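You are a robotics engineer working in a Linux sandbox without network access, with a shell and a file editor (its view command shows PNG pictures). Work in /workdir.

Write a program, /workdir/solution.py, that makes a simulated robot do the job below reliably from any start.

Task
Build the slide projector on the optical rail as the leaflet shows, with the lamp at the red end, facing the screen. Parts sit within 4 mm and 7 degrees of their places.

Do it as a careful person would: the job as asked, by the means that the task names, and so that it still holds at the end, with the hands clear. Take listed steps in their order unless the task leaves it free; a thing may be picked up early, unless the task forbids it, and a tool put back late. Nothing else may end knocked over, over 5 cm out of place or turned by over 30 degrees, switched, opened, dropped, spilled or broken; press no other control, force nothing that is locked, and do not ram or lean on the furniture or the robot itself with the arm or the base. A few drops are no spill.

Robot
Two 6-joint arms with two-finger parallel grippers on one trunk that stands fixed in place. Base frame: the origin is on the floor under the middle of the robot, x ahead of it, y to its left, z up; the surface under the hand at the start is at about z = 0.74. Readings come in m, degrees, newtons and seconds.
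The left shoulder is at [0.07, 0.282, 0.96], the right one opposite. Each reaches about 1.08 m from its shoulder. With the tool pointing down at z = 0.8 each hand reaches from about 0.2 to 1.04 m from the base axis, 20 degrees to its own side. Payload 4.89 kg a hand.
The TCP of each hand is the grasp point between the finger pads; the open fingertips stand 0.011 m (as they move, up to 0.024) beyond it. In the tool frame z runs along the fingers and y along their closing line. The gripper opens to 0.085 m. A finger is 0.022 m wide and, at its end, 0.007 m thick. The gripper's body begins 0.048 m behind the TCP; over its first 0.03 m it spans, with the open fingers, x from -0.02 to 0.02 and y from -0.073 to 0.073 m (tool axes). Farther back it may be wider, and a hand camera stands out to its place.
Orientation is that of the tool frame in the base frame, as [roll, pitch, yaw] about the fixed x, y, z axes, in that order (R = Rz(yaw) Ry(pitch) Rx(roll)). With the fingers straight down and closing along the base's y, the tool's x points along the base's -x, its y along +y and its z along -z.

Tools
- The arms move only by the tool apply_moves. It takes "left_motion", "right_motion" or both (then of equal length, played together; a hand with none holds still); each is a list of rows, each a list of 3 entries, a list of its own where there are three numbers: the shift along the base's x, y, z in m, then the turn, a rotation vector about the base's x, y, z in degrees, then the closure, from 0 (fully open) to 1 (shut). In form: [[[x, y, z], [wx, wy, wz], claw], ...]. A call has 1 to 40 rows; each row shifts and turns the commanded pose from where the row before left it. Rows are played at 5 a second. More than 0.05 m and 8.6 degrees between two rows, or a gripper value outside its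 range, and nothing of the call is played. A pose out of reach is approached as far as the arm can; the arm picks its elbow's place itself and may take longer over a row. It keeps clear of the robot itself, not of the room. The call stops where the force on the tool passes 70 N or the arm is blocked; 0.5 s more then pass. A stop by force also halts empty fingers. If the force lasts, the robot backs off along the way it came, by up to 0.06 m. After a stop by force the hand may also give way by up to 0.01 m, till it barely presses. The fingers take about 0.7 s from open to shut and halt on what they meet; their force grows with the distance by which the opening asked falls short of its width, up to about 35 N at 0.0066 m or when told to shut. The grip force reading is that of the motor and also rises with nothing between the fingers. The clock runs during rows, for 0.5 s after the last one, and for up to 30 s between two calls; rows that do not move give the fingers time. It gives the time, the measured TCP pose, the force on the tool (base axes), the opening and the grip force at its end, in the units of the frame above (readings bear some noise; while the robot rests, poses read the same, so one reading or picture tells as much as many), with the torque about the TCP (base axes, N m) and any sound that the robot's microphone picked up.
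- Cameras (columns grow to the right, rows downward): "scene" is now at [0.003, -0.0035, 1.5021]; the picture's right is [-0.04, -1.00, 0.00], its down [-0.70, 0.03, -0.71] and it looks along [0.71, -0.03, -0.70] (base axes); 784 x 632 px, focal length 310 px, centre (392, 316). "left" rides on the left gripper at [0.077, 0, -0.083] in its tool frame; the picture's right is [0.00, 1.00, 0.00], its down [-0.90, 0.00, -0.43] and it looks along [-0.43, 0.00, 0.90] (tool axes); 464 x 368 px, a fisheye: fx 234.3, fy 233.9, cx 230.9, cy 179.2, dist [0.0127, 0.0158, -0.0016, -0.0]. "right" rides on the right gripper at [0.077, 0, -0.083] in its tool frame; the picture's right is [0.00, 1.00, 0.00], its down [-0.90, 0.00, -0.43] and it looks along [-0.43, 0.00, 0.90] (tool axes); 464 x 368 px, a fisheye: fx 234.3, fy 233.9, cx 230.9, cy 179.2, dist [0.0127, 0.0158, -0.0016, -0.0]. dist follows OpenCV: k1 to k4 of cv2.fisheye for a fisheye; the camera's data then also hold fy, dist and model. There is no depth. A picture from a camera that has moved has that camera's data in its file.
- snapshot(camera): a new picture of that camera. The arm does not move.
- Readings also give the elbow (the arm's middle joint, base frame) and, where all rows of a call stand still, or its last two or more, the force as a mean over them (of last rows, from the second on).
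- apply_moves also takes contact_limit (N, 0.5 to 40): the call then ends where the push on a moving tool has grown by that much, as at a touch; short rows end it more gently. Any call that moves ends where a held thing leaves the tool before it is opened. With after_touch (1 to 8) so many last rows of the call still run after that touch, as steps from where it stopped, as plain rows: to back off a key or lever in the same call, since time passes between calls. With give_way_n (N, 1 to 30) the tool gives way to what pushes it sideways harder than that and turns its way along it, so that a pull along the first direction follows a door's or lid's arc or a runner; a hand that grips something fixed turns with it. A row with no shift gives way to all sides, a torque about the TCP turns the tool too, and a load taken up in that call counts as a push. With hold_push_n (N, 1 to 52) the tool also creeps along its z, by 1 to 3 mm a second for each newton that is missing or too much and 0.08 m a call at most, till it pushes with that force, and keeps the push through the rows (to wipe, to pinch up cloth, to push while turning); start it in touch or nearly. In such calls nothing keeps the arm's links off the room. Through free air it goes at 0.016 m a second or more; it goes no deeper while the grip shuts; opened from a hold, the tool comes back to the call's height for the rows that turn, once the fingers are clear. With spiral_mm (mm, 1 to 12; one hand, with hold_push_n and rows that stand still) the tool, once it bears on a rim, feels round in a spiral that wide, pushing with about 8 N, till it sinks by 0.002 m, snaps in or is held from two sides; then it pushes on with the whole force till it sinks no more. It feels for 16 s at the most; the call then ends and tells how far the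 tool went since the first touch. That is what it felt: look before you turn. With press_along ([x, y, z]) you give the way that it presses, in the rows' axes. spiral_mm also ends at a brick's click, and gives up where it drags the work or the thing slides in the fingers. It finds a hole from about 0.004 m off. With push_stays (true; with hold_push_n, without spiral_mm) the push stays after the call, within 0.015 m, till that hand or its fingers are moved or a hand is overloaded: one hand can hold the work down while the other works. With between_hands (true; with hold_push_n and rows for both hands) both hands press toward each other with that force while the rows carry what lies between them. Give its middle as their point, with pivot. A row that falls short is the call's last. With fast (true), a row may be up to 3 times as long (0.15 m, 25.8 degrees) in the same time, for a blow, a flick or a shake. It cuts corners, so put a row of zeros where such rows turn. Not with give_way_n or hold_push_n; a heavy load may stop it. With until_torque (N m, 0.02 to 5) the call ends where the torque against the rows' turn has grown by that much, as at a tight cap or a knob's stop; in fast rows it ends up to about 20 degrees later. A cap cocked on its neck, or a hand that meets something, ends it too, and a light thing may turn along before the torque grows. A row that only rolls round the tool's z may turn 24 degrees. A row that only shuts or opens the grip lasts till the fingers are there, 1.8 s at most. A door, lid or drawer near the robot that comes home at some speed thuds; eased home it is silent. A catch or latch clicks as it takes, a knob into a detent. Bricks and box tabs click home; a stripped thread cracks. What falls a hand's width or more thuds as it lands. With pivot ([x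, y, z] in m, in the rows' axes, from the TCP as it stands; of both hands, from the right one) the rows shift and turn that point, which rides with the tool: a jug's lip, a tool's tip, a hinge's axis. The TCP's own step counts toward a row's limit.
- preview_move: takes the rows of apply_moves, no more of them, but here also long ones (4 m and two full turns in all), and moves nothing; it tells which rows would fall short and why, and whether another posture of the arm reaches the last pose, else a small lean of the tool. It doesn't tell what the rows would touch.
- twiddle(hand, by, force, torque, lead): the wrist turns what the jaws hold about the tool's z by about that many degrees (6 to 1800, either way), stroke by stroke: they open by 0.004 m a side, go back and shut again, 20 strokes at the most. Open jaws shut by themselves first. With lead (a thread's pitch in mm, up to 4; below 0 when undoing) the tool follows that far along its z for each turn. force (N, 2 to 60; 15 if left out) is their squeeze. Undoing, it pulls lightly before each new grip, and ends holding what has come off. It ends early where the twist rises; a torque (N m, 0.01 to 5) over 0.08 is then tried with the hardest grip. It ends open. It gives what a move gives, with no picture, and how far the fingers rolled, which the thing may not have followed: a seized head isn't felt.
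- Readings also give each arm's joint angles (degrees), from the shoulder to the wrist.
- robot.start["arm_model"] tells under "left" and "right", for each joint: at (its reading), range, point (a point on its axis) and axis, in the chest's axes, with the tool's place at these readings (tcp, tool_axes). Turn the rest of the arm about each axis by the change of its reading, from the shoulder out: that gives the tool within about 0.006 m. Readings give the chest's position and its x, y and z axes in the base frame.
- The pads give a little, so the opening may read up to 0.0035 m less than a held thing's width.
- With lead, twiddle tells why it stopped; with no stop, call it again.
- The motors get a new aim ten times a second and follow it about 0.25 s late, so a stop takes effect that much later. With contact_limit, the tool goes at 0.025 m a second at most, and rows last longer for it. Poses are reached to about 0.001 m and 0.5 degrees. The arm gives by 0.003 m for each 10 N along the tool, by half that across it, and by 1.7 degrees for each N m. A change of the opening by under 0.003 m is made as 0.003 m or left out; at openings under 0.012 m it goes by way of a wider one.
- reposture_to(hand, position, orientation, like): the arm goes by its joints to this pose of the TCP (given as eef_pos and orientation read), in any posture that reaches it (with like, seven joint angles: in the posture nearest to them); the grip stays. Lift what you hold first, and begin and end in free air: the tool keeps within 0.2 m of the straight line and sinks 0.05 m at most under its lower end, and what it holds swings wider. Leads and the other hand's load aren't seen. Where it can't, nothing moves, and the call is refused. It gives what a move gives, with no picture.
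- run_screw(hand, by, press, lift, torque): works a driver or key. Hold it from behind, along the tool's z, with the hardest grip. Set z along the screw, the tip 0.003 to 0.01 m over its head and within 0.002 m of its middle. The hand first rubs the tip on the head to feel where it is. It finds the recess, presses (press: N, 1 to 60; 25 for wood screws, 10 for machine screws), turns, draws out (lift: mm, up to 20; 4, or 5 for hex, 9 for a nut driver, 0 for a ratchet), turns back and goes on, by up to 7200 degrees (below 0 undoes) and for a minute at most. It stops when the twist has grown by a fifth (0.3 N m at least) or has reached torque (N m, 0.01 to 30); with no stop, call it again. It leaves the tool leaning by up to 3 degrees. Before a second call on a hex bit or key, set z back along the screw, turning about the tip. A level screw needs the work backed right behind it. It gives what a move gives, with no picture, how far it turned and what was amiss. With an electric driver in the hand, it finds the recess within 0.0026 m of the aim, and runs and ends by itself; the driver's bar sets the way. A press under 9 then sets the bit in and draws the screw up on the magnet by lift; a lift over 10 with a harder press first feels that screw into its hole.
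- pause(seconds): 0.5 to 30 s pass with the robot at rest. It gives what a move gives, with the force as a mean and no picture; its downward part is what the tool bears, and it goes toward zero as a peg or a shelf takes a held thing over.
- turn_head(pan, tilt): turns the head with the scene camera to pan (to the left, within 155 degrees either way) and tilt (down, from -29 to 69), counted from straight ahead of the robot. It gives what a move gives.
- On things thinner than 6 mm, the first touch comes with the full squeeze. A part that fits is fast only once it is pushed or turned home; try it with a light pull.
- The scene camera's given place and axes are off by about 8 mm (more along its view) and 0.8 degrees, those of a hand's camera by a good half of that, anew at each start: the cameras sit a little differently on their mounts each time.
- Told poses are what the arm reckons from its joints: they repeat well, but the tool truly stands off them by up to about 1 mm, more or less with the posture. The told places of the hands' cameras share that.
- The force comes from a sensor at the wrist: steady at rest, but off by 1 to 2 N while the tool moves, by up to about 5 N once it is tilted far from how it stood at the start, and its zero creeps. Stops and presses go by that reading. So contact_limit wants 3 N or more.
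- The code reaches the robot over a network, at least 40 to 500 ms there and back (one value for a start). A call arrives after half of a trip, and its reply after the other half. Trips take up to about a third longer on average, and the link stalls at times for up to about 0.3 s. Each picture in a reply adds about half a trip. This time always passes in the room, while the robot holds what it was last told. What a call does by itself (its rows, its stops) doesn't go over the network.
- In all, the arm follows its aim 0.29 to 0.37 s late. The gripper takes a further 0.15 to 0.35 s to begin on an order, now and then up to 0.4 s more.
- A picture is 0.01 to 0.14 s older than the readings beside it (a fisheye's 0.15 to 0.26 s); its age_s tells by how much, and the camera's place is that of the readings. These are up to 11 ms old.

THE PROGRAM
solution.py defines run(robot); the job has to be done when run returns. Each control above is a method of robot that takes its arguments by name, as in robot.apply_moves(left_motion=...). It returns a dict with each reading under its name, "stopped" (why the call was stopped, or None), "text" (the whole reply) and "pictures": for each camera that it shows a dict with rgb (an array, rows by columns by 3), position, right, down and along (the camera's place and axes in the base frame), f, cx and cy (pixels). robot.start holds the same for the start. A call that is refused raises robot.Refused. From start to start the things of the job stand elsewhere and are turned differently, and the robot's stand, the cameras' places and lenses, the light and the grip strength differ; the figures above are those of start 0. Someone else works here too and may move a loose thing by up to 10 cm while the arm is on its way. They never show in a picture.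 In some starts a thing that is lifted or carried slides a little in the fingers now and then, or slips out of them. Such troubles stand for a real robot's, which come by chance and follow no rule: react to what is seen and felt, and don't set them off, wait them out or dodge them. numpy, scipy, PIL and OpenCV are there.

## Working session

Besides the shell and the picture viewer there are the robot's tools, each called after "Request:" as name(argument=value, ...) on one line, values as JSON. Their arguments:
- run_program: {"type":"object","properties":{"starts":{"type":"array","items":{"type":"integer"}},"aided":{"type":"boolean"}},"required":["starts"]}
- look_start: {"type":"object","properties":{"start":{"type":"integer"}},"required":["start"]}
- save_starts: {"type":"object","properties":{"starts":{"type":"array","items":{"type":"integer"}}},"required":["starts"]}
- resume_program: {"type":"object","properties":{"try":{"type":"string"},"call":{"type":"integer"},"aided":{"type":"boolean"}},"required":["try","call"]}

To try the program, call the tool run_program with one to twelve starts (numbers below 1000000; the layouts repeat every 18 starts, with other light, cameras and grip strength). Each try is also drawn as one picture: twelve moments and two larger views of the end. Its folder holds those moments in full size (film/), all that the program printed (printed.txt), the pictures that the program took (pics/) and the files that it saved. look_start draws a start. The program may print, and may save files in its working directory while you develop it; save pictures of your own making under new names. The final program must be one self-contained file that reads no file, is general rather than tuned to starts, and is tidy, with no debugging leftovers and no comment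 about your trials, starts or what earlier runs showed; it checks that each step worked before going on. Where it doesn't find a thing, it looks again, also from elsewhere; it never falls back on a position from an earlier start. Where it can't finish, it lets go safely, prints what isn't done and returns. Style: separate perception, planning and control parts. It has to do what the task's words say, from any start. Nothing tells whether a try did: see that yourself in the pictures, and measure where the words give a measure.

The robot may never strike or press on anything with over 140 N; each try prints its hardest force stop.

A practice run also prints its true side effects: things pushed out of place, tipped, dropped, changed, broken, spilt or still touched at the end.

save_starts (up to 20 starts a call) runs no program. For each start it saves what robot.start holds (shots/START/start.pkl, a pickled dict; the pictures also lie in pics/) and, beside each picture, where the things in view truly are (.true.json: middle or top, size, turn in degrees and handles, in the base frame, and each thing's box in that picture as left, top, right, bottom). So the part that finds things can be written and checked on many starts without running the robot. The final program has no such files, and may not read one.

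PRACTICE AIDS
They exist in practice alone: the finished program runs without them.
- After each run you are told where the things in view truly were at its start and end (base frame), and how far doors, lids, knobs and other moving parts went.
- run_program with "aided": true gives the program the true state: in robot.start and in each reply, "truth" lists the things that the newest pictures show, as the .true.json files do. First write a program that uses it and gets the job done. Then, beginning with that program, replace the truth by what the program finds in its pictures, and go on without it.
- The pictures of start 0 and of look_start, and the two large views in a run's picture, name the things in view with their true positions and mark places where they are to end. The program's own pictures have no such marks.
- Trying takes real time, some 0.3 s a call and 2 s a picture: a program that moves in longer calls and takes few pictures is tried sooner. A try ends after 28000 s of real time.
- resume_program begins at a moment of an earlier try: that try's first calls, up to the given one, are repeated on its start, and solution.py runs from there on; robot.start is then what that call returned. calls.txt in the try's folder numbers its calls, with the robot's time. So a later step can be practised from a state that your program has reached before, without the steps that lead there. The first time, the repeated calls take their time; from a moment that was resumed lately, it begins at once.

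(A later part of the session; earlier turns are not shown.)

```bash
cd /workdir && cat src/10_models.py
```

```text
# ======================================================================================
# Models
# ======================================================================================

TABLE_Z = 0.74
TRAY_Z = TABLE_Z + 5 * MM
HANDS = ("left", "right")
OTHER = dict(zip(HANDS, HANDS[::-1]))
FULL_OPENING = 0.085
HALF_TURN = pose(axes=turn(Z, 180))
FINGERS_DOWN = turn(Y, 180)
CAMERA_ON_TOOL = pose((0.077, 0, -0.083), turn(Y, -25.5) @ turn(Z, 90))


class Shape(Body):
    """A part as boxes. Its origin is at its foot, x is the way of the light and z is up.

    The first box has the colour by which the part is searched. spots lists where it may be pinched,
    as a closing axis and a point (millimetres); stand is what holds it upright on its tray.
    """

    def __init__(self, rows, spots=(), stand=None, two_faced=True, rounding=None):
        super().__init__(Solids.from_table(rows))
        self.spots, self.stand, self.two_faced = spots, stand, two_faced
        self.low, self.high = self.points.min(0), self.points.max(0)
        self.middle = (self.low + self.high) / 2
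        self.mass_centre = np.average(self.solids.frames[:, :3, 3], 0, self.solids.halves.prod(1))
        self.edges = self.sample_edges(rounding or {})

    def sample_edges(self, rounding):
        """Points along all edges, with their two face normals, radius and colour."""
        samples = []
        for frame, half, colour in zip(self.solids.frames, self.solids.halves, self.solids.colours):
            radius = rounding.get(colour, 0) * MM
            for along, first, second in itertools.product(range(3), (-1, 1), (-1, 1)):
                tangent, a, b = np.roll(np.eye(3), -along, 0) * [[1], [first], [second]]
                span = half[along] - radius - 0.8 * MM
                count = np.clip(round(2 * span / (2.5 * MM)), 1, 32)
                for offset in ((np.arange(count) + 0.5) / count * 2 - 1) * span:
                    point = frame[:3, 3] + (a + b) * (half - radius) + tangent * offset
                    samples.append((point, a, b, radius, colour))
        return [np.array(column) for column in zip(*samples)]


def slot_frame(x, colour):
    return [(x - 6, x + 6, 19, 30, 56, 96, colour), (x - 6, x + 6, -30, -19, 56, 96, colour),
            (x - 6, x + 6, -30, 30, 50, 56, colour)]


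def spots(axis, xs, ys, zs):
    return [(axis, point) for point in itertools.product(xs, ys, zs)]


SOCKETS = (-125, -35, 45, 135)
POST = (-5, 5, -5, 5, 0, 50, "steel")
POST_SPOTS = spots(0, [0], [0], [12, 28]) + spots(1, [0], [0], [12, 28])
POST_STAND = Shape([(-17, 17, -17, 17, 0, 22, "wood")])
MOUNT_STAND = Shape([(-10, 10, -34, 34, 0, 18, "wood")])
LEAFLET = Shape([(0, 3, -210, 210, 0, 300, "paper")])
RAIL = Shape([(-160, -150, -35, 35, 24, 30, "red"), (-160, 160, -35, 35, 0, 24, "rail")]
             + [(x - 11.4, x + 11.4, -11.4, 11.4, 24, 52, "black") for x in SOCKETS], two_faced=False)
LAMP = Shape([(-24, 16, -23, 23, 50, 102, "red"), POST] + slot_frame(22, "black"),
             spots(1, [-14, -8, -2], [0], [64, 76, 88]) + spots(0, [0], [-8, 0, 8], [76, 88]) + POST_SPOTS,
             POST_STAND, two_faced=False, rounding={"red": 4})
HOLDER = Shape(slot_frame(0, "blue") + [POST],
               spots(1, [0], [0], [62, 74, 86]) + spots(0, [0], [-24.5, 24.5], [62, 84]) + POST_SPOTS, POST_STAND)
SCREEN = Shape([(-2, 2, -40, 40, 54, 124, "white"), (-6, 6, -12, 12, 50, 58, "black"), POST],
               spots(0, [0], [-28, 0, 28], [70, 90, 112]) + spots(1, [0], [0], [68, 95, 112]) + POST_SPOTS,
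               POST_STAND)
MOUNT_SPOTS = (spots(0, [0], [-15, 0, 15], [10, 31, 52]) + spots(1, [0], [0], [10, 31, 46, 54])
               + spots(2, [0], [0], [31]))
FILTER, SLIDE, LENS = (Shape([(-2, 2, -25, 25, 0, 62, colour)], MOUNT_SPOTS, MOUNT_STAND)
                       for colour in ("green", "yellow", "black"))


@dataclass(frozen=True)
class Step:
    """A step of the leaflet: the part goes down into a socket or slot of its base (millimetres)."""
    part: str
    shape: Shape
    base: str
    seat: tuple
    depth: float


STEPS = (Step("lamp", LAMP, "rail", (SOCKETS[0], 0, 24), 28),
         Step("first holder", HOLDER, "rail", (SOCKETS[1], 0, 24), 28),
         Step("second holder", HOLDER, "rail", (SOCKETS[2], 0, 24), 28),
         Step("screen", SCREEN, "rail", (SOCKETS[3], 0, 24), 28),
         Step("colour filter", FILTER, "lamp", (22, 0, 56), 40),
         Step("arrow slide", SLIDE, "first holder", (0, 0, 56), 40),
         Step("lens", LENS, "second holder", (0, 0, 56), 40))


@dataclass(eq=False)
class Thing:
    """A part in the room. While a hand holds it, its pose is in that hand's tool frame."""
    name: str
    shape: Shape
    pose: np.ndarray = None
    hand: str = None
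    width: float = 0.0      # between the fingers that hold it


def tip_reach(opening):
    """How far the fingertips stand beyond the TCP: they swing on links."""
    return np.sqrt(0.05715 ** 2 - (opening / 2 - 0.0049) ** 2) - 0.0325


def hand_solids(opening):
    """The hand in its tool frame. The last four boxes are the fingertips."""
    y, tip = opening / 2 / MM, tip_reach(opening) / MM
    palm = Solids.from_table([(-20, 20, -40, 40, -100, -48, "hand"), (-35, 35, -35, 35, -200, -98, "hand"),
                              (-54, -30, -18, 18, -120, -82, "hand"), (37, 70, -16, 16, -126, -104, "hand"),
                              (64, 99, -17, 17, -118, -84, "hand")])
    links = Solids.from_table([(-14, 14, y + 1, y + 20, tip - 52, tip - 37.5, "hand")])
    knuckle = (0, 44 + 22 * np.sqrt(0.1 + y / 47), -66 - 0.5 * y)
    for start, end, width in (((0, 12.7, -76.6), (0, y + 7.8, tip - 44.6), 39),
                              (knuckle, (0, y + 25, tip - 51), 27), (knuckle, (0, 31, -83), 20)):
        links += Solids.beam(np.array(start) * MM, np.array(end) * MM, X, width / 2 * MM, 6.5 * MM, 6 * MM)
    tips = Solids.from_table([(-11, 11, y, y + 7.5, tip - 37.5, tip, "hand"),
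                              (-5, 5, y + 7.5, y + 12, tip - 37.5, tip - 6, "hand")])
    return palm + links + links.at(HALF_TURN) + tips + tips.at(HALF_TURN)


@lru_cache(maxsize=None)
def hand_body(opening_mm):
    """The hand with room to spare round all but its fingertips."""
    solids = hand_solids(opening_mm * MM)
    solids.halves[:5] += 6 * MM
    solids.halves[5:-4] += 2 * MM
    return Body(solids)


class Arm:
    """Closed-form kinematics of an arm, elbow up. The right arm is solved as a mirrored left one."""
    RADIUS = 0.06

    def __init__(self, hand, start):
        model = start["arm_model"][hand]
        self.mirror = np.diag([1, 1 if hand == "left" else -1, 1, 1])
        points = np.array([*model["point"], model["tcp"]])[[0, 1, 3, 4, 5, 6, 7]]
        links, sideways = np.diff(points, axis=0), np.array(model["axis"][1])
        self.base = (points[0] + start["chest position"]) @ self.mirror[:3, :3]
        self.offset = abs((points[4] - points[0]) @ sideways)
        self.upper, self.fore = np.linalg.norm(np.cross(links[1:3], sideways), axis=1)
        self.wrist, self.tool = np.linalg.norm(links[4:], axis=1)

    def solve(self, tools):
        """Joint angles (..., 6; degrees) for tool poses. Out of reach, the elbow's angle is negative."""
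        tools = self.mirror @ tools @ self.mirror
        x, z = tools[..., :3, 0], tools[..., :3, 2]
        centre = tools[..., :3, 3] - self.tool * z - self.base
        away = np.maximum(np.hypot(centre[..., 0], centre[..., 1]), self.offset)
        heading = np.arctan2(centre[..., 1], centre[..., 0]) + np.arcsin(self.offset / away)
        ahead, side = self.plane(heading)
        link = unit(np.cross(z, side))
        dip = np.arctan2(-link[..., 2], (link * ahead).sum(-1))
        out, up = (centre * ahead).sum(-1) - self.wrist * np.cos(dip), centre[..., 2] + self.wrist * np.sin(dip)
        cosine = (out ** 2 + up ** 2 - self.upper ** 2 - self.fore ** 2) / (2 * self.upper * self.fore)
        elbow = np.arccos(np.clip(cosine, -1, 1)) - np.maximum(cosine - 1, 0)
        shoulder = np.arctan2(out, up) - np.arctan2(np.sin(elbow), self.upper / self.fore + np.cos(elbow))
        swing = np.arccos(np.clip(-(z * side).sum(-1), -1, 1))
        roll = np.arctan2((x * np.cross(z, link)).sum(-1), -(x * link).sum(-1))
        return np.stack([-heading, shoulder, elbow, shoulder + elbow - dip, swing, roll], -1) / DEG

    def forward(self, joints):
        """Tool poses, and the corners (..., 7, 3) of the arm from the shoulder to the flange."""
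        pan, shoulder, elbow, pitch, swing, roll = np.moveaxis(joints * DEG, -1, 0)[..., None]
        ahead, side = self.plane(-pan[..., 0])
        dip = shoulder + elbow - pitch
        link = np.cos(dip) * ahead - np.sin(dip) * Z
        z = np.sin(swing) * np.cross(side, link) - np.cos(swing) * side
        x = np.sin(roll) * np.cross(z, link) - np.cos(roll) * link
        corners = self.base + np.cumsum(np.stack([
            -self.offset * side, self.upper * (np.sin(shoulder) * ahead + np.cos(shoulder) * Z), self.offset * side,
            self.fore * (np.sin(shoulder + elbow) * ahead + np.cos(shoulder + elbow) * Z), -self.offset * side,
            self.wrist * link, 0.04 * z, (self.tool - 0.04) * z], -2), -2)
        tools = pose(corners[..., -1, :], np.stack([x, np.cross(z, x), z], -1))
        return self.mirror @ tools @ self.mirror, corners[..., :-1, :] @ self.mirror[:3, :3]

    @staticmethod
    def plane(heading):
        cos, sin = np.cos(heading)[..., None], np.sin(heading)[..., None]
        return cos * X + sin * Y, cos * Y - sin * X

    @staticmethod
    def strain(joints):
        """How near the posture is to a joint's end or a singularity: 0 at ease, 1.4 at the limit."""
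        pan, _, elbow, pitch, swing, roll = np.moveaxis(joints, -1, 0)
        return np.max([0 * pan, (abs(pan) - 45) / 25, (45 - elbow) / 27, (elbow - 125) / 20,
                       (abs(pitch - 137) - 65) / 25, (abs(swing - 90) - 40) / 25, (abs(roll) - 151) / 16], 0)

    def spine(self, joints):
        """Points (..., n, 3) along the middle of the links; the last twelve are in the wrist."""
        corners = self.forward(joints)[1]
        return np.concatenate([np.linspace(corners[..., k, :], corners[..., k + 1, :], count, axis=-2)
                               for k, count in enumerate((8, 4, 10, 5, 4, 3))], -2)

    def solids(self, tool):
        corners = self.forward(self.solve(tool))[1]
        beams = [Solids.beam(a, b, np.array([0.3, 0.5, 0.8]), 0.05, 0.05, 0.06)
                 for a, b in zip(corners, corners[1:])]
        return sum(beams[1:], beams[0])


class World:
    """All that is known: the things, what stands round them, and the state of the hands."""

    def __init__(self, start):
        self.arms = {hand: Arm(hand, start) for hand in HANDS}
        self.things = {"rail": Thing("rail", RAIL), **{s.part: Thing(s.part, s.shape) for s in STEPS}}
        self.fixtures = []
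        self.bench = None
        self.tools, self.openings = {}, {}
        self.note(start)

    def note(self, reply):
        for hand in HANDS:
            axes = Rotation.from_euler("xyz", reply[f"{hand}_orientation"], degrees=True).as_matrix()
            self.tools[hand] = pose(reply[f"{hand}_eef_pos"], axes)
            self.openings[hand] = reply[f"{hand}_opening"]

    def known(self):
        return [thing for thing in (*self.things.values(), *self.fixtures) if thing.pose is not None]

    def pose_of(self, thing):
        return self.tools[thing.hand] @ thing.pose if thing.hand else thing.pose

    def middle_of(self, thing):
        return carry(self.pose_of(thing), thing.shape.middle[None])[0]

    def seat_of(self, step):
        return self.things[step.base].pose @ pose(np.array(step.seat) * MM)

    def mark_bench(self):
        """Note the corners of the area over which the kit is laid out."""
        places = np.array([self.middle_of(t) for t in self.things.values() if t.pose is not None])
        self.bench = places.min(0), places.max(0)
```

```bash
cd /workdir && cat src/20_vision.py
```

```text
# ======================================================================================
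# Perception
# ======================================================================================


def likeness(rgb, colour):
    """How well pixels (..., 3; the table's grey at 0.5) pass for a colour of the kit, 0 to 1."""
    r, g, b = np.moveaxis(rgb, -1, 0) + 0.03
    if colour == "red":
        return ramp(g / r, 0.62, 0.5) * ramp((g - b) / r, 0.2, 0.13)
    if colour == "blue":
        return ramp(r / b, 0.78, 0.62) * ramp(g / b, 0.92, 0.8)
    if colour == "green":
        return ramp(np.maximum(r, b) / g, 0.92, 0.8)
    if colour == "yellow":
        return ramp((g - b) / r, 0.33, 0.43) * ramp(g / r, 1.05, 0.95)
    if colour == "black":
        top = np.maximum(r, b)
        return ramp(top, 0.6, 0.42) * ramp(np.maximum(top, g) - np.minimum(r, b), 0.22, 0.15)
    return ramp(g, 0.25, 0.4) * ramp(b / r, 0.5, 0.65) * ramp(r / b, 0.7, 0.85)


class View:
    """A picture, with what is known of the camera and the hands at that moment."""

    def __init__(self, camera, picture, mounts, tools, robot_solids):
        self.camera, self.mounts, self.tools, self.robot_solids = camera, mounts, tools, robot_solids
        self.rgb = picture["rgb"].astype(np.float32) / 255
        axes = np.column_stack([picture["right"], picture["down"], picture["along"]])
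        self.told = pose(picture["position"], Rotation.from_matrix(axes).as_matrix())
        self.wobble = np.eye(4)
        self.focal = np.array([picture["f"], picture.get("fy", picture["f"])])
        self.centre = np.array([picture["cx"], picture["cy"]])
        self.distortion = picture.get("dist")

    @property
    def pose(self):
        return self.told @ self.mounts[self.camera] @ self.wobble

    def pose_of(self, thing):
        return self.tools[thing.hand] @ thing.pose if thing.hand else thing.pose

    def project(self, points):
        """Pixels of points (..., 3) of the base frame."""
        frame = self.pose
        local = (points - frame[:3, 3]) @ frame[:3, :3]
        if self.distortion is None:
            scale = 1 / np.maximum(local[..., 2], 1e-6)
        else:
            radius = np.hypot(local[..., 0], local[..., 1]) + 1e-12
            angle = np.arctan2(radius, local[..., 2])
            scale = angle * np.polyval([*self.distortion[::-1], 1], angle ** 2) / radius
        return local[..., :2] * scale[..., None] * self.focal + self.centre

    def shows(self, pixels, border=5):
        size = np.array(self.rgb.shape[1::-1])
        inside = ((pixels > border) & (pixels < size - border)).all(-1)
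        if self.distortion is not None:
            inside &= np.linalg.norm(pixels - self.centre, axis=-1) < 1.08 * self.focal[0] - border
        return inside

    def read(self, pixels, image=None):
        """Interpolated values at pixels (rows, columns, 2)."""
        image = self.rgb if image is None else image
        pieces = np.array_split(pixels.astype(np.float32), 1 + len(pixels) // 30000)
        return np.concatenate([cv2.remap(image, piece, None, cv2.INTER_LINEAR) for piece in pieces])


@dataclass
class Outline:
    """Samples of a thing's visible outline in one view."""
    points: np.ndarray      # in the base frame
    outward: np.ndarray     # across the edge and the line of sight
    pixels: np.ndarray
    normals: np.ndarray     # outward, in the picture
    gain: np.ndarray        # pixels along the normal for each metre outward
    colours: np.ndarray
    radii: np.ndarray

    def __getitem__(self, chosen):
        return Outline(*(column[chosen] for column in vars(self).values()))


def outline_of(shape, frame, view, scene):
    """The edges where the shape stands out against something of another colour."""
    points, first, second, radius, colours = shape.edges
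    eye = view.pose[:3, 3]
    sight = points - carry(inverse(frame), eye[None])
    on_rim = ((sight * first).sum(1) * (sight * second).sum(1) < 0) & (colours != "rail")
    first, second = first[on_rim], second[on_rim]
    tangent = np.cross(first, second)
    outward = unit(np.cross(tangent, sight[on_rim]))
    outward *= np.sign((outward * (first + second)).sum(1))[:, None]
    points = carry(frame, points[on_rim] + outward * radius[on_rim, None])
    outward, tangent = outward @ frame[:3, :3].T, tangent @ frame[:3, :3].T

    pixels, ahead, beside = view.project(np.stack([points, points + tangent * 1e-4, points + outward * 1e-4]))
    normals = unit(ahead - pixels)[:, ::-1] * [1, -1]
    gain = ((beside - pixels) * normals).sum(1) / 1e-4
    outline = Outline(points, outward, pixels, normals * np.sign(gain)[:, None], np.abs(gain),
                      colours[on_rim], radius[on_rim])[view.shows(pixels)]

    ranges = np.linalg.norm(outline.points - eye, axis=1)
    pixel = outline.outward / outline.gain[:, None]
    probes = outline.points + np.multiply.outer([-2.0, 0.2, 1.5, 3.5], pixel)
    probes[1:] += outline.outward * outline.radii[:, None] * 0.42
    met_at, met = (a.reshape(4, -1) for a in scene.cast(eye, unit(probes - eye).reshape(-1, 3)))
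    unhidden = (met[0] == outline.colours) & (met_at[1] > ranges - 2 * MM)
    behind = np.where(met[2:] == "hand", "black", met[2:])
    stands_out = (behind != outline.colours).all(0) & (met_at[3] > ranges - 15 * MM)
    return outline[unhidden & stands_out]


def find_edges(view, outline, reach):
    """Offset (pixels, outward) and clarity (0 to 1) of the best edge across each outline sample."""
    steps = np.arange(-reach - 2.5, reach + 2.6, 0.5)
    across = outline.pixels[:, None] + outline.normals[:, None] * steps[:, None]
    along = (outline.normals[:, ::-1] * [1, -1])[:, None]
    profile = sum(view.read(across + side * along) for side in (-1, 0, 1)) / 3
    slope, light_slope = (np.linalg.norm(p[:, 6:-2] + p[:, 5:-3] - p[:, 3:-5] - p[:, 2:-6], axis=2)
                          for p in (profile, profile ** 2))
    alike = np.zeros(profile.shape[:2])
    for colour in set(outline.colours):
        alike[outline.colours == colour] = likeness(profile[outline.colours == colour], colour)
    inner, outer = alike[:, 1:-9], alike[:, 9:-1]
    plain = np.isin(outline.colours, ("white", "steel"))[:, None]
    fitting = (0.05 + inner) * (1 - outer * np.where(plain, 0.3, 0.8))
    before, here, after = light_slope[:, :-2], light_slope[:, 1:-1], light_slope[:, 2:]
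    offsets = steps[5:-5]
    merit = (here >= before) * (here > after) * np.minimum(slope, 0.25 + 0.1 * slope)[:, 1:-1] * fitting
    rows, best = np.arange(len(merit)), (merit * np.exp(-0.7 * (offsets / reach) ** 2)).argmax(1)
    before, here, after = before[rows, best], here[rows, best], after[rows, best]
    nudge = np.clip((after - before) / (4 * here - 2 * before - 2 * after + 1e-9), -0.5, 0.5)
    return offsets[best] + 0.5 * nudge, ramp(merit[rows, best], 0.02, 0.1)


def by_motion(outline, frame):
    """Pixels that each outline sample moves outward with a small move of the frame."""
    lever = np.cross(outline.points - frame[:3, 3], outline.outward)
    return np.hstack([outline.outward @ frame[:3, :3], lever @ frame[:3, :3]]) * outline.gain[:, None]


def trust(shift, degrees, axes=np.eye(3)):
    """Information matrix of a pose known to within these spreads along and about the axes."""
    result = np.zeros((6, 6))
    result[:3, :3] = axes * np.broadcast_to(shift, 3) ** -2.0 @ axes.T
    result[3:, 3:] = axes * (np.broadcast_to(degrees, 3) * DEG) ** -2.0 @ axes.T
    return result


def fit(trusts, views, others=(), reaches=(8, 6, 4, 3, 2, 2), calibrate=False):
    """Adjust the poses of things till their outlines lie on the edges in the views.

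    trusts maps each thing to the information in its present pose. Each view may be a little off
    its told pose; with calibrate the cameras' mounts are adjusted too. Other things only hide.
    Returns for each thing and view the number of outline samples expected and found.
    """
    things, mounts = list(trusts), views[0].mounts
    cameras = sorted({view.camera for view in views}) if calibrate else []
    priors = [(thing.pose, trusts[thing]) for thing in things]
    priors += [(np.eye(4), trust(0.5 * MM, 0.08)) for _ in views]
    priors += [(np.eye(4), trust(10 * MM, 1.0) if c == "scene" else trust(4 * MM, 0.4)) for c in cameras]
    for reach in reaches:
        now = [t.pose for t in things] + [v.wobble for v in views] + [mounts[c] for c in cameras]
        normal, pull = np.zeros((len(now), 6, len(now), 6)), np.zeros((len(now), 6))
        for k, ((mean, information), current) in enumerate(zip(priors, now)):
            normal[k, :, k], pull[k] = information, information @ difference(current, mean)
        rows, offsets, weights = [np.zeros((0, len(now), 6))], [[]], [[]]
        support = {thing: np.zeros((len(views), 2)) for thing in things}
        for v, view in enumerate(views):
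            scene = sum((t.shape.solids.at(view.pose_of(t)) for t in {*things, *others}), view.robot_solids)
            for k, thing in enumerate(things):
                outline = outline_of(thing.shape, view.pose_of(thing), view, scene)
                if not len(outline.gain):
                    continue
                offset, clarity = find_edges(view, outline, reach)
                block = np.zeros((len(offset), len(now), 6))
                block[:, k] = by_motion(outline, view.pose_of(thing))
                block[:, len(things) + v] = -by_motion(outline, view.pose)
                if calibrate:
                    block[:, len(things) + len(views) + cameras.index(view.camera)] = block[:, len(things) + v]
                rows.append(block)
                offsets.append(offset)
                weights.append(clarity * np.where(outline.colours == "steel", 0.4, 1))
                support[thing][v] = len(offset), ((clarity > 0.3) & (np.abs(offset) < 1.2)).sum()
        steps = solve_robustly(np.concatenate(rows).reshape(-1, pull.size), np.concatenate(offsets),
                               np.concatenate(weights), normal.reshape(pull.size, -1), pull.ravel(), reach / 3)
        moved = iter(current @ small_move(step) for current, step in zip(now, steps.reshape(-1, 6)))
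        for thing in things:
            thing.pose = next(moved)
        for view in views:
            view.wobble = next(moved)
        mounts.update(zip(cameras, moved))
    return support


def solve_robustly(rows, offsets, weights, normal, pull, scale):
    """Least squares with a prior, in which offsets far beyond the scale count little."""
    steps = np.zeros(len(pull))
    for widening in (3, 2, 1.3, 1):
        damped = weights / (1 + ((offsets - rows @ steps) / (scale * widening)) ** 2) ** 2
        steps = np.linalg.solve(normal + rows.T * damped @ rows, pull + rows.T @ (damped * offsets))
    return steps
```

```bash
cd /workdir && cat src/30_planning.py
```

```text
# ======================================================================================
# Planning
# ======================================================================================

BACK_OFF = 0.055        # from a grip along the tool, for coming and going
LIFT = 0.04             # out of a stand
HOVER = 0.014           # of a part over the mouth of its socket or slot
TRAVEL_Z = TABLE_Z + 0.165
LEAST_GAP = 1.8 * MM
AT_EASE, AT_LIMIT = 1.0, 1.4


def backed(tools, distance=BACK_OFF):
    return tools @ pose(-Z * distance)


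def raised(tools, height):
    return pose(Z * height) @ tools


def opening_for(width):
    return min(FULL_OPENING, width + 16 * MM)


@dataclass
class Grips:
    """Ways to hold a part: the tool's pose in the part's frame, the width and a cost."""
    tool: np.ndarray
    width: np.ndarray
    cost: np.ndarray

    def __getitem__(self, chosen):
        return Grips(self.tool[chosen], self.width[chosen], self.cost[chosen])

    def __len__(self):
        return np.size(self.cost)

    def __add__(self, other):
        return Grips(*map(np.concatenate, zip(vars(self).values(), vars(other).values()))).costing(0)

    def costing(self, extra):
        """Those that remain possible with the extra cost, cheapest first."""
        cost = self.cost + extra
        return Grips(self.tool, self.width, cost)[np.argsort(cost)[:np.isfinite(cost).sum()]]

    def gaps(self, frames, obstacles, opened):
        """Room round the hand for each grip, with the tool at the matching frame."""
        result = np.zeros(len(self))
        for width in np.unique(self.width):
            body = hand_body(round((opening_for(width) if opened else width + MM) / MM))
            result[self.width == width] = body.gaps(frames[self.width == width], obstacles, 12 * MM)
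        return result

    def with_room(self, part_pose, obstacles, opened, back=0.0, least=LEAST_GAP):
        gaps = self.gaps(backed(part_pose @ self.tool, back), obstacles, opened)
        return self.costing(np.where(gaps < least, np.inf, 0.3 * ramp(gaps, least + 4 * MM, least)))


@lru_cache(maxsize=None)
def grips_on(shape):
    """All pinches in which the pads meet opposite faces; a wide contact near the weight is cheap."""
    pad = lattice(np.linspace(-10.3, 10.3, 14), [0], np.linspace(-36.7, -0.7, 25)) * MM
    centres, halves = shape.solids.frames[:, :3, 3], shape.solids.halves
    found = []
    for (axis, spot), beyond in itertools.product(shape.spots, (1.2 * MM, 5 * MM, 11 * MM)):
        closing = np.eye(3)[axis]
        axes = turn(closing, np.arange(0, 360, 10)) @ np.roll(np.eye(3), axis - 1, 0)
        tips = pose(np.array(spot) * MM, axes) @ pose(Z * beyond)
        touched = carry(tips, pad)
        covered = (np.abs(touched[:, :, None] - centres) * (1 - closing) <= halves).all(-1)
        high = np.where(covered, (centres + halves)[:, axis], -1).max(-1)
        low = np.where(covered, (centres - halves)[:, axis], 1).min(-1)
        for tip, points, top, bottom in zip(tips, touched, high, low):
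            contact = (top > top.max() - 1e-4) & (bottom < bottom.min() + 1e-4)
            width = top.max() - bottom.min()
            if not 0 < width < FULL_OPENING - 4 * MM or contact.sum() < 12:
                continue
            spread = np.linalg.norm(pad[contact].std(0))
            lever = np.linalg.norm(points[contact].mean(0) - shape.mass_centre)
            cost = (3.2 * MM / spread) ** 2 * (1 + lever / 0.06) + (lever / 0.05) ** 2
            cost += ramp(-pad[contact, 2].mean(), 14 * MM, 24 * MM) + ramp(width, 0.07, FULL_OPENING)
            tool = pose(closing * (top.max() + bottom.min()) / 2) @ backed(tip, tip_reach(width))
            found += [(tool, round(width, 4), cost), (tool @ HALF_TURN, round(width, 4), cost)]
    grips = Grips(*map(np.array, zip(*found)))
    free = np.zeros(len(grips), bool)
    for width in np.unique(grips.width):
        points = carry(inverse(grips.tool[grips.width == width]), shape.points)
        free[grips.width == width] = hand_body(round(width / MM) + 1).solids.clearance(points, MM).min(1) > 0
    return grips[free]


@dataclass
class Site:
    """Where a part is taken up or set down, and how far it travels straight up from there."""
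    shape: Shape
    pose: np.ndarray
    rise: float
    obstacles: Body


class Planner:
    def __init__(self, world):
        self.world = world

    # ---- what is in the way

    def surroundings(self, without=None, floor=TRAY_Z + 7 * MM):
        """The table, the things on it, and the unsurveyed space to both sides of the kit."""
        rows = [(450, 2000, -2000, 2000, 0, floor / MM, "")]
        if self.world.bench is not None:
            for side, corner in zip((-1, 1), self.world.bench):
                rows += [(580, 2000, corner[1] / MM + side * out, side * 2000, 0, TABLE_Z / MM + height, "")
                         for out, height in ((105, 175), (165, 310))]
        bodies = [t.shape.at(t.pose) for t in self.world.known() if t is not without and not t.hand]
        return sum(bodies, Body(Solids.from_table(rows), np.zeros((0, 3))))

    def laden(self, hand):
        """The hand with what it holds, in its tool frame."""
        held = [t.shape.at(t.pose) for t in self.world.known() if t.hand == hand]
        return sum(held, hand_body(round(self.world.openings[hand] / MM)))

    def limb(self, hand, tool=None):
        tool = self.world.tools[hand] if tool is None else tool
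        return self.laden(hand).at(tool) + Body(self.world.arms[hand].solids(tool), np.zeros((0, 3)))

    def arm_gaps(self, hand, tools, obstacles):
        arm = self.world.arms[hand]
        return obstacles.solids.clearance(arm.spine(arm.solve(tools)), 0.1).min(-1) - arm.RADIUS

    def gaps(self, hand, tools, obstacles):
        return np.minimum(self.laden(hand).gaps(tools, obstacles), self.arm_gaps(hand, tools, obstacles))

    def effort(self, hand, waypoints, limit=AT_EASE):
        """Cost of passing through each series of tool poses (poses, series, 4, 4); infinite if out of reach."""
        arm, waypoints = self.world.arms[hand], np.array(waypoints)
        joints = arm.solve(waypoints)
        strain = arm.strain(joints).max(0)
        lean = 1 + waypoints[0, ..., 2, 2]
        possible = (strain < limit) & (np.ptp(joints[..., 5], axis=0) < 90)
        return np.where(possible, 1.5 * strain ** 2 + 0.7 * lean + 0.15 * abs(joints[0, ..., 5]) / 180, np.inf)

    # ---- grips

    def source(self, thing):
        lowest = carry(thing.pose, thing.shape.points)[:, 2].min()
        floor = min(max(lowest, TABLE_Z), TRAY_Z) - LEAST_GAP + 0.3 * MM
        return Site(thing.shape, thing.pose, LIFT, self.surroundings(thing, floor))

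    def seats(self, step):
        seat, obstacles = self.world.seat_of(step), self.surroundings(self.world.things[step.part])
        facings = [seat, seat @ HALF_TURN] if step.shape.two_faced else [seat]
        return [Site(step.shape, facing, step.depth * MM + HOVER, obstacles) for facing in facings]

    def usable(self, hand, grips, sites, count, limit=AT_EASE):
        """The cheapest grips with which the hand can work at all the sites."""
        for site in sites:
            tools = site.pose @ grips.tool
            tips = tools[:, 2, 3] + tools[:, 2, 2] * tip_reach(grips.width) - 11 * MM * abs(tools[:, 2, 0])
            grips = grips.costing(self.effort(hand, [tools, backed(tools), raised(tools, site.rise)], limit)
                                  + ramp(tips, TRAY_Z + 10 * MM, TRAY_Z))
        least = LEAST_GAP if limit == AT_EASE else -MM
        found = grips[:0]
        for first in range(0, len(grips), 120):
            batch = grips[first:first + 120]
            for site in sites:
                with_part = site.obstacles + site.shape.at(site.pose)
                batch = batch[self.arm_gaps(hand, site.pose @ batch.tool, site.obstacles) > 5 * MM]
                batch = batch.with_room(site.pose, site.obstacles, False, 0, least)
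                batch = batch.with_room(raised(site.pose, site.rise), site.obstacles, False, 0, least)
                for back in (0, BACK_OFF / 3, BACK_OFF):
                    batch = batch.with_room(site.pose, with_part, True, back, least + back / 10)
            found += batch
            if len(found) >= count:
                break
        return found

    def present_grip(self, thing):
        return Grips(inverse(thing.pose)[None], np.array([thing.width]), np.zeros(1))

    def seat_for(self, step):
        """The pose at which the held part can be seated without another grip, or None."""
        thing = self.world.things[step.part]
        options = [(grip.cost, site.pose) for site in self.seats(step)
                   for grip in self.usable(thing.hand, self.present_grip(thing), [site], 1, AT_LIMIT)]
        return min(options, key=lambda option: option[0])[1] if options else None

    def next_grip(self, step, avoid=()):
        """The next hand and grip on the part's way to its seat, with as few hand-overs as will do."""
        thing, seats = self.world.things[step.part], self.seats(step)
        grips = grips_on(thing.shape)
        for tool in avoid:
            near = np.abs(grips.tool - tool)[:, :3].max(1) < [0.3, 0.3, 0.3, 0.012]
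            grips = grips.costing(3.0 * near.all(1))
        options = []
        if thing.hand:
            starts = {thing.hand: self.present_grip(thing)}
        else:
            source = self.source(thing)
            for hand, seat in itertools.product(HANDS, seats):
                options += [(g.cost, hand, g) for g in self.usable(hand, grips, [source, seat], 20)[:1]]
            if any(cost < 6 for cost, _, _ in options):
                return min(options, key=lambda option: option[0])[1:]
            starts = {hand: self.usable(hand, grips, [source], 200) for hand in HANDS}
        ends = {hand: sum((self.usable(hand, grips, [seat], 120) for seat in seats), grips[:0]) for hand in HANDS}
        for twice in (False, True):
            for hand, firsts in starts.items():
                seconds, lasts = (grips.costing(0)[:1500], ends[hand]) if twice else (ends[OTHER[hand]], None)
                for cost, first, second in self.chains(thing, hand, firsts, seconds, lasts):
                    options.append((cost + 3, OTHER[hand], second) if thing.hand else (cost + 3, hand, first))
            if options:
                return min(options, key=lambda option: option[0])[1:]
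        return None

    def chains(self, thing, hand, firsts, seconds, lasts):
        """The best way to pass the part from a first grip to a second and, with lasts, back again."""
        if not len(firsts) or (lasts is not None and not len(lasts)):
            return []
        found = []
        for second in seconds:
            partners = [self.partners(second, firsts)]
            if lasts is not None and len(partners[0]):
                partners.append(self.partners(second, lasts))
            if all(map(len, partners)):
                found.append((second.cost + sum(p.cost[0] for p in partners), second, [p[0] for p in partners]))
            if len(found) >= 25:
                break
        best = []
        for cost, second, partners in sorted(found, key=lambda chain: chain[0]):
            meetings = [self.meeting(thing, {hand: grip, OTHER[hand]: second}) for grip in partners]
            if all(meetings):
                best.append((cost + sum(effort for effort, _ in meetings) / 2, partners[0], second))
            if len(best) >= 3:
                break
        return best

    @staticmethod
    def partners(grip, others):
        """Those of the other grips that leave room for this one on the same part."""
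        opposed = others.tool[:, :3, 2] @ grip.tool[:3, 2]
        others = others.costing(np.where(opposed < 0.45, ramp(opposed, -0.3, 0.45), np.inf))
        shut = hand_body(round(grip.width / MM)).at(grip.tool)
        opened = hand_body(round(opening_for(grip.width) / MM))
        for first in range(0, len(others), 30):
            batch = others[first:first + 30].with_room(np.eye(4), shut, False, 0, 4 * MM)
            for back in (0, BACK_OFF / 3, BACK_OFF):
                batch = batch.with_room(np.eye(4), shut, True, back, 4 * MM)
                batch = batch.with_room(np.eye(4), opened.at(backed(grip.tool, back)), False, 0, 4 * MM)
            if len(batch):
                return batch
        return others[:0]

    def meeting(self, thing, grips):
        """Effort and pose of the part, over the table, at which both hands can have their grips on it."""
        low, high = self.world.bench
        places = lattice(low[0] + np.array([0.01, 0.07]), (low[1] + high[1]) / 2 + np.array([-0.1, 0, 0.1]),
                         TRAVEL_Z + np.array([0.03, 0.09]))
        attitudes = Rotation.random(1500, random_state=1).as_matrix()
        poses = pose(places[:, None], attitudes).reshape(-1, 4, 4) @ pose(-thing.shape.middle)
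        effort = np.zeros(len(poses))
        for hand, grip in grips.items():
            effort += self.effort(hand, [poses @ grip.tool, backed(poses @ grip.tool)], 0.8)
            order = np.argsort(effort)[:np.isfinite(effort).sum()]
            poses, effort = poses[order], effort[order]
        obstacles = self.surroundings(thing)
        for cost, place in zip(effort[:60], poses):
            tools = {hand: place @ grip.tool for hand, grip in grips.items()}
            if all(self.meets_freely(hand, tools, obstacles) for hand in HANDS):
                return cost, place
        return None

    def meets_freely(self, hand, tools, obstacles):
        own, other = np.array([tools[hand], backed(tools[hand])]), tools[OTHER[hand]]
        body = hand_body(round(FULL_OPENING / MM))
        obstacles += Body(self.world.arms[OTHER[hand]].solids(other), np.zeros((0, 3)))
        return min(*body.gaps(own, obstacles), *self.arm_gaps(hand, own, obstacles + body.at(other))) > 0.02

    # ---- looking

    def viewpoints(self, hand, targets, eyes=(), ranges=(0.17, 0.21, 0.26, 0.32), other_tools=None, ignoring=()):
        """Tool poses, best first, from which the hand's camera sees the targets from a new side."""
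        centre = targets.mean(0)
        azimuth, elevation, roll, distance = lattice(np.arange(0, 360, 15), (25, 38, 51, 64, 77),
                                                     np.arange(-90, 91, 30), ranges).T
        axes = turn(Z, azimuth) @ turn(X, 90 + elevation) @ turn(Z, roll)
        sights = axes[:, :, 2]
        cameras = pose(centre - sights * distance[:, None], axes @ turn(X, -8))
        tools = cameras @ inverse(CAMERA_ON_TOOL)
        cost = self.effort(hand, [tools], 0.9) + 1.5 * (distance / ranges[0]) + 0.3 * (roll / 90) ** 2
        cost += 0.5 * ((elevation - 48) / 25) ** 2
        for eye in eyes:
            cost += 3 * (sights @ unit(centre - eye)) ** 4
        other_tools = [self.world.tools[OTHER[hand]]] if other_tools is None else other_tools
        other_hand = hand_solids(self.world.openings[OTHER[hand]]).at(other_tools[0])
        hiding = sum((t.shape.solids.at(t.pose) for t in self.world.known() if t not in ignoring and not t.hand),
                     other_hand + self.world.arms[OTHER[hand]].solids(other_tools[0]))
        obstacles = sum((self.limb(OTHER[hand], tool) for tool in other_tools), self.surroundings())
        order, free = np.argsort(cost)[:np.isfinite(cost).sum()], []
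        for first in range(0, len(order), 60):
            batch = order[first:first + 60]
            free += list(batch[self.gaps(hand, tools[batch], obstacles) > 0.025])
            if len(free) >= 80:
                break
        for k in free:
            rays = targets - cameras[k, :3, 3]
            met_at = hiding.cast(cameras[k, :3, 3], unit(rays))[0]
            cost[k] += 6 * np.mean(met_at < np.linalg.norm(rays, axis=1) - 3 * MM)
        return tools[sorted(free, key=cost.__getitem__)]

    # ---- paths

    @staticmethod
    def rest_pose(hand):
        return pose((0.53, 0.38 if hand == "left" else -0.38, TABLE_Z + 0.37), FINGERS_DOWN)

    def route(self, hand, goal):
        """Tool poses along a free path to the goal, or None. It keeps high and over the table where it can."""
        arm, start = self.world.arms[hand], self.world.tools[hand]
        ends = arm.solve(np.array([start, goal]))
        if arm.strain(ends[1]) > AT_LIMIT:
            return None
        obstacles = self.surroundings() + self.limb(OTHER[hand])
        end_gaps = self.gaps(hand, np.array([start, goal]), obstacles)
        if end_gaps[1] < -MM:
            return None
        exits, entries = self.ways_out(arm, start), self.ways_out(arm, goal)
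        rest = arm.solve(self.rest_pose(hand))
        detours = [[]], [[(rest + ends.mean(0)) / 2]], [[np.r_[rest[:3], end[3:]] for end in ends], [rest]]
        for middles in detours:
            paths = [self.swept(arm, [ends[0], a, *middle, b, ends[1]])
                     for a, middle, b in itertools.product(exits, middles, entries)]
            for path in sorted(paths, key=lambda p: self.path_cost(hand, p)):
                from_ends = np.linalg.norm(path[:, None, :3, 3] - path[[0, -1], :3, 3], axis=2)
                wanted = np.minimum(0.015, (end_gaps - 3 * MM + from_ends / 6).min(1))
                if all((self.gaps(hand, path[::n], obstacles) > wanted[::n]).all() for n in (5, 1)):
                    return path
        return None

    @staticmethod
    def ways_out(arm, tool):
        """Joint angles of places near the tool's pose from which to travel."""
        home = unit((arm.base @ arm.mirror[:3, :3] - tool[:3, 3]) * [1, 1, 0])
        steps = ((0, 0), (0.05, 0), (0.05, 0.04), (0.1, 0.01), (0.1, 0.07), (0.15, 0.13))
        joints = arm.solve(np.array([pose(Z * up + home * back) @ tool for up, back in steps] + [backed(tool, 0.08)]))
        allowed = arm.strain(joints) < max(1.15, arm.strain(joints[0]) + 0.01)
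        return joints[allowed & (abs(joints[:, 5] - joints[0, 5]) < 90)]

    @staticmethod
    def swept(arm, corners):
        """Tool poses in small steps along straight lines between joint angles."""
        pieces = [corners[0][None]]
        for a, b in zip(corners, corners[1:]):
            tools = arm.forward(np.linspace(a, b, 9))[0]
            shift = np.linalg.norm(np.diff(tools[:, :3, 3], axis=0), axis=1).max()
            swing = np.linalg.norm(np.diff(tools[:, :3, :3], axis=0), axis=(1, 2)).max() / np.sqrt(2)
            pieces.append(np.linspace(a, b, 1 + int(np.ceil(8 * max(shift / 0.012, swing / (3.5 * DEG)))))[1:])
        return arm.forward(np.concatenate(pieces))[0]

    def path_cost(self, hand, path):
        held = [t for t in self.world.known() if t.hand == hand]
        marks = np.vstack([0.02 * Z, CAMERA_ON_TOOL[:3, 3] * 1.2, *(carry(t.pose, t.shape.points) for t in held)])
        lowest = carry(path, marks)[1:, :, 2].min(1)
        steps = np.diff(path[:, :3, 3], axis=0)
        cost = len(path) * 0.01 + 6 * np.linalg.norm(steps[:, :2], axis=1) @ ramp(lowest, TRAVEL_Z, TRAVEL_Z - 0.08)
        if held:
            cost += 0.1 * ramp(path[:, 0, 3] - self.world.bench[0][0], -0.02, -0.1).sum()
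        return cost
```

```bash
cd /workdir && cat dev/kin0.py dev/util.py dev/plan_test.py dev/base.py
```

```text
M=np.diag([1.,-1,1]); B0=np.array([0.06,0.42,0.96])
def ik(h,p,R):
    if h=='right': p=M@p; R=M@R@M
    z=R[:,2]; W=p-0.242*z-B0; r=np.hypot(*W[:2])
    psi=np.arctan2(W[1],W[0])+np.arcsin(0.134/r)
    u=np.array([np.cos(psi),np.sin(psi),0]); n=np.array([-u[1],u[0],0])
    a=np.cross(z,n); a/=np.linalg.norm(a)
    q6=np.arccos(-z@n); phi=np.arctan2(-a[2],a@u)
    ru=W@u-0.1*np.cos(phi); rz=W[2]+0.1*np.sin(phi); d=np.hypot(ru,rz)
    q4=np.arccos(np.clip((d*d-.425**2-.392**2)/(2*.425*.392),-1,1))
    q2=np.arctan2(ru,rz)-np.arctan2(.392*np.sin(q4),.425+.392*np.cos(q4))
    q7=np.arctan2(R[:,0]@np.cross(z,a),-R[:,0]@a)
    return np.degrees([-psi,q2,q4,q2+q4-phi,q6,q7]),0.817-d
import sys,glob,pickle,json,time,types,numpy as np,cv2
sys.path.insert(0,'/workdir/dev')
np.set_printoptions(precision=4,suppress=True,linewidth=170)
S=types.ModuleType('S'); sys.modules['S']=S
_src=''.join(open(f).read() for f in sorted(glob.glob('/workdir/src/*.py')))
open('/tmp/S_all.py','w').write(_src)
exec(compile(_src,'/tmp/S_all.py','exec'),S.__dict__)
from S import *
from ortho import hs,vs
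def toolpose(r,h): return pose(r[h+'_eef_pos'],Rotation.from_euler('xyz',r[h+'_orientation'],degrees=True).as_matrix())
def overlay(view,things,sc=3,others=(),crop=True,reach=2,size=None):
    scene=sum((t.shape.solids.at(view.pose_of(t)) for t in {*things,*others}),view.robot_solids)
    O=[outline_of(t.shape,view.pose_of(t),view,scene) for t in things]
    O=[o for o in O if len(o.gain)]
    H,W=view.rgb.shape[:2]; lo=np.array([0,0]);hi=np.array([W,H])
    if crop and O:
        P=np.concatenate([o.pixels for o in O]); lo=np.maximum(P.min(0)-15,0).astype(int); hi=np.minimum(P.max(0)+15,hi).astype(int)
    if size: sc=size/max(hi-lo)
    im=cv2.resize((np.clip(view.rgb[lo[1]:hi[1],lo[0]:hi[0],::-1],0,1)**.8*255).astype(np.uint8),None,fx=sc,fy=sc,interpolation=cv2.INTER_CUBIC)
    for o in O:
        off,cl=find_edges(view,o,reach)
        for p,f,c in zip(o.pixels,off,cl):
            q=((p-lo+.5)*sc-.5)*16
            cv2.circle(im,(int(q[0]),int(q[1])),16,(0,255,0) if c>.3 and abs(f)<.6 else (0,255,255) if c>.3 and abs(f)<1.2 else (255,0,255),-1,cv2.LINE_AA,4)
    return im[::-1,::-1].copy() if view.camera!='scene' else im
NAMES={'optical rail':'rail','projector lamp':'lamp','slot holder':'first holder','projection screen':'screen','colour filter':'colour filter','arrow slide':'arrow slide','mounted lens':'lens'}
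def truth_world(s):
    st=pickle.load(open(f'/workdir/shots/{s}/start.pkl','rb')); w=World(st)
    for t in json.load(open(f'/workdir/shots/{s}/pics/000_scene.true.json'))['things']:
        if t['name'] in NAMES:
            th=w.things[NAMES[t['name']]]
            if th.pose is not None: th=w.things['second holder']
            R=turn(Z,t['yaw'])
            if t['tilt']>45:
                R=turn(Z,t['yaw']+180)@np.array([[0,0,-1],[0,-1,0],[-1,0,0.]]) if t['foot_top_z'][1]<.805 else R@turn(X,90)@turn(Z,10)
            th.pose=pose(np.array(t['centre'])-R@th.shape.middle,R)
            if t['tilt']<45 and th.shape.stand: w.fixtures.append(Thing('stand',th.shape.stand,th.pose))
    T=w.things
    if T['lamp'].pose[2,2]<.5: w.fixtures.append(Thing('stand',POST_STAND,T['first holder'].pose+T['second holder'].pose-T['screen'].pose))
    w.mark_bench(); return w,st
from util import *
def desc(g): 
    z=g.tool[:3,2]; return f"w{g.width*1000:.0f} z{np.round(z,1)} c{g.cost:.1f}".replace('  ',' ').replace('. ','')
t=time.time();print([len(grips_on(s.shape)) for s in STEPS],time.time()-t)
for s in eval(sys.argv[1]):
    w,st=truth_world(s); P=Planner(w)
    for h in HANDS:
        a=w.arms[h];q=a.solve(w.tools[h]); assert abs(a.forward(q)[0]-w.tools[h]).max()<1e-6 and abs(q-np.delete(st[h+'_joint angles'],2)).max()<1
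        r=P.route(h,P.rest_pose(h)); assert r is not None; w.tools[h]=P.rest_pose(h)
    out=[];t0=time.time()
    def go(h,T,tag):
        r=P.route(h,T); w.tools[h]=T
        if r is None: out.append('NOROUTE '+tag)
    for step in STEPS:
        th=w.things[step.part]; out.append('\n   '+step.part+':' if len(sys.argv)>2 else '|')
        for it in range(4):
            if th.hand:
                seat=P.seat_for(step)
                if seat is not None:
                    h=th.hand;T=seat@inverse(th.pose); H=raised(T,step.depth*MM+HOVER)
                    vp=P.viewpoints(OTHER[h],carry(H@th.pose,th.shape.points[::5]),[(H@CAMERA_ON_TOOL)[:3,3]],other_tools=[H,T,backed(T)])
                    if not len(vp): out.append('NOVIEW')
                    else: go(OTHER[h],vp[0],'view')
                    go(h,H,'hover'); th.hand=None;th.pose=seat;w.tools[h]=backed(T);w.openings[h]=opening_for(th.width)
                    for k in (OTHER[h],h): go(k,P.rest_pose(k),'rest'); w.openings[k]=.085
                    break
            r=P.next_grip(step)
            if r is None: out.append('NOGRIP'); th.hand=None; th.pose=w.seat_of(step); break
            h,g=r; out.append(h[0].upper()+(' '+desc(g) if len(sys.argv)>2 else f'{g.width*1000:.0f}/{np.degrees(np.arccos(-g.tool[2,2])):.0f}/{g.cost:.1f}'))
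            if th.hand:
                m=P.meeting(th,{th.hand:P.present_grip(th)[0],h:g})[1]; o=th.hand
                go(o,m@inverse(th.pose),'meet'); w.openings[h]=opening_for(g.width); go(h,backed(m@g.tool),'take'); w.tools[h]=m@g.tool
                w.tools[o]=backed(w.tools[o]); w.openings[o]=opening_for(th.width)
                th.hand=h;th.pose=inverse(g.tool);th.width=w.openings[h]=g.width; go(o,P.rest_pose(o),'leave'); w.openings[o]=.085
            else:
                w.openings[h]=opening_for(g.width);go(h,backed(th.pose@g.tool),'pick'); w.tools[h]=raised(th.pose@g.tool,LIFT)
                th.hand=h;th.pose=inverse(g.tool);th.width=w.openings[h]=g.width
    print(s,' '.join(out),f'{time.time()-t0:.0f}s',flush=True)
import numpy as np, cv2, pickle
from scipy.spatial.transform import Rotation as Ro
np.set_printoptions(precision=4,suppress=True,linewidth=160)
def Rz(a): return Ro.from_euler('z',a,degrees=True).as_matrix()
def Ry(a): return Ro.from_euler('y',a,degrees=True).as_matrix()
def Rx(a): return Ro.from_euler('x',a,degrees=True).as_matrix()
DOWN=np.diag([-1.,1,-1])
CAMP=np.array([0.0773,0,-0.0832]); CAMA=np.array([-0.43,0,0.9028])
class Bot:
    def __init__(s,robot):
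        s.r=robot; s.last=robot.start
        s.cmd={h:s.pose(h) for h in('left','right')}
        s.claw={h:0. for h in('left','right')}
        s.log=[]
    def pose(s,h):
        return np.array(s.last[h+'_eef_pos']),Ro.from_euler('xyz',s.last[h+'_orientation'],degrees=True).as_matrix()
    def go(s,h,p=None,R=None,claw=None,step=0.04,ang=8,hold=1,**kw):
        p0,R0=s.cmd[h]
        p=p0 if p is None else np.array(p,float); R=R0 if R is None else R
        if claw is not None: s.claw[h]=claw
        w=Ro.from_matrix(R@R0.T).as_rotvec(degrees=True)
        n=int(max(1,np.ceil(np.linalg.norm(p-p0)/step),np.ceil(np.linalg.norm(w)/ang)))
        rows=[[list((p-p0)/n),list(w/n),s.claw[h]]]*n+[[[0,0,0],[0,0,0],s.claw[h]]]*hold
        s.cmd[h]=(p,R)
        for i in range(0,len(rows),40):
            s.last=s.r.apply_moves(**{h+'_motion':rows[i:i+40]},**kw)
            if s.last['stopped']:
                print('STOP',s.last['stopped']); s.cmd[h]=s.pose(h); break
        q,Q=s.pose(h)
        e=np.linalg.norm(q-p)
        if e>0.003: print('off',q-p, s.last['text'][:600]); s.cmd[h]=s.pose(h)
        return s.last
    def snap(s,cam,tag=''):
        r=s.r.snapshot(camera=cam)
        d=dict(r['pictures'][cam]); d['tag']=tag; d['cam']=cam
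        d['read']={k:v for k,v in r.items() if k!='pictures'}
        d['last']={k:v for k,v in s.last.items() if k!='pictures'}
        s.log.append(d); return d
    def look(s,h,target,yaw,pitch,dist,tag=''):
        R=Rz(yaw)@Ry(-pitch)@DOWN
        p=np.array(target)-R@(CAMP+CAMA*dist)
        s.go(h,p,R,hold=2); return s.snap(h,tag)
    def save(s,n='log.pkl'): pickle.dump(s.log,open(n,'wb'))
```

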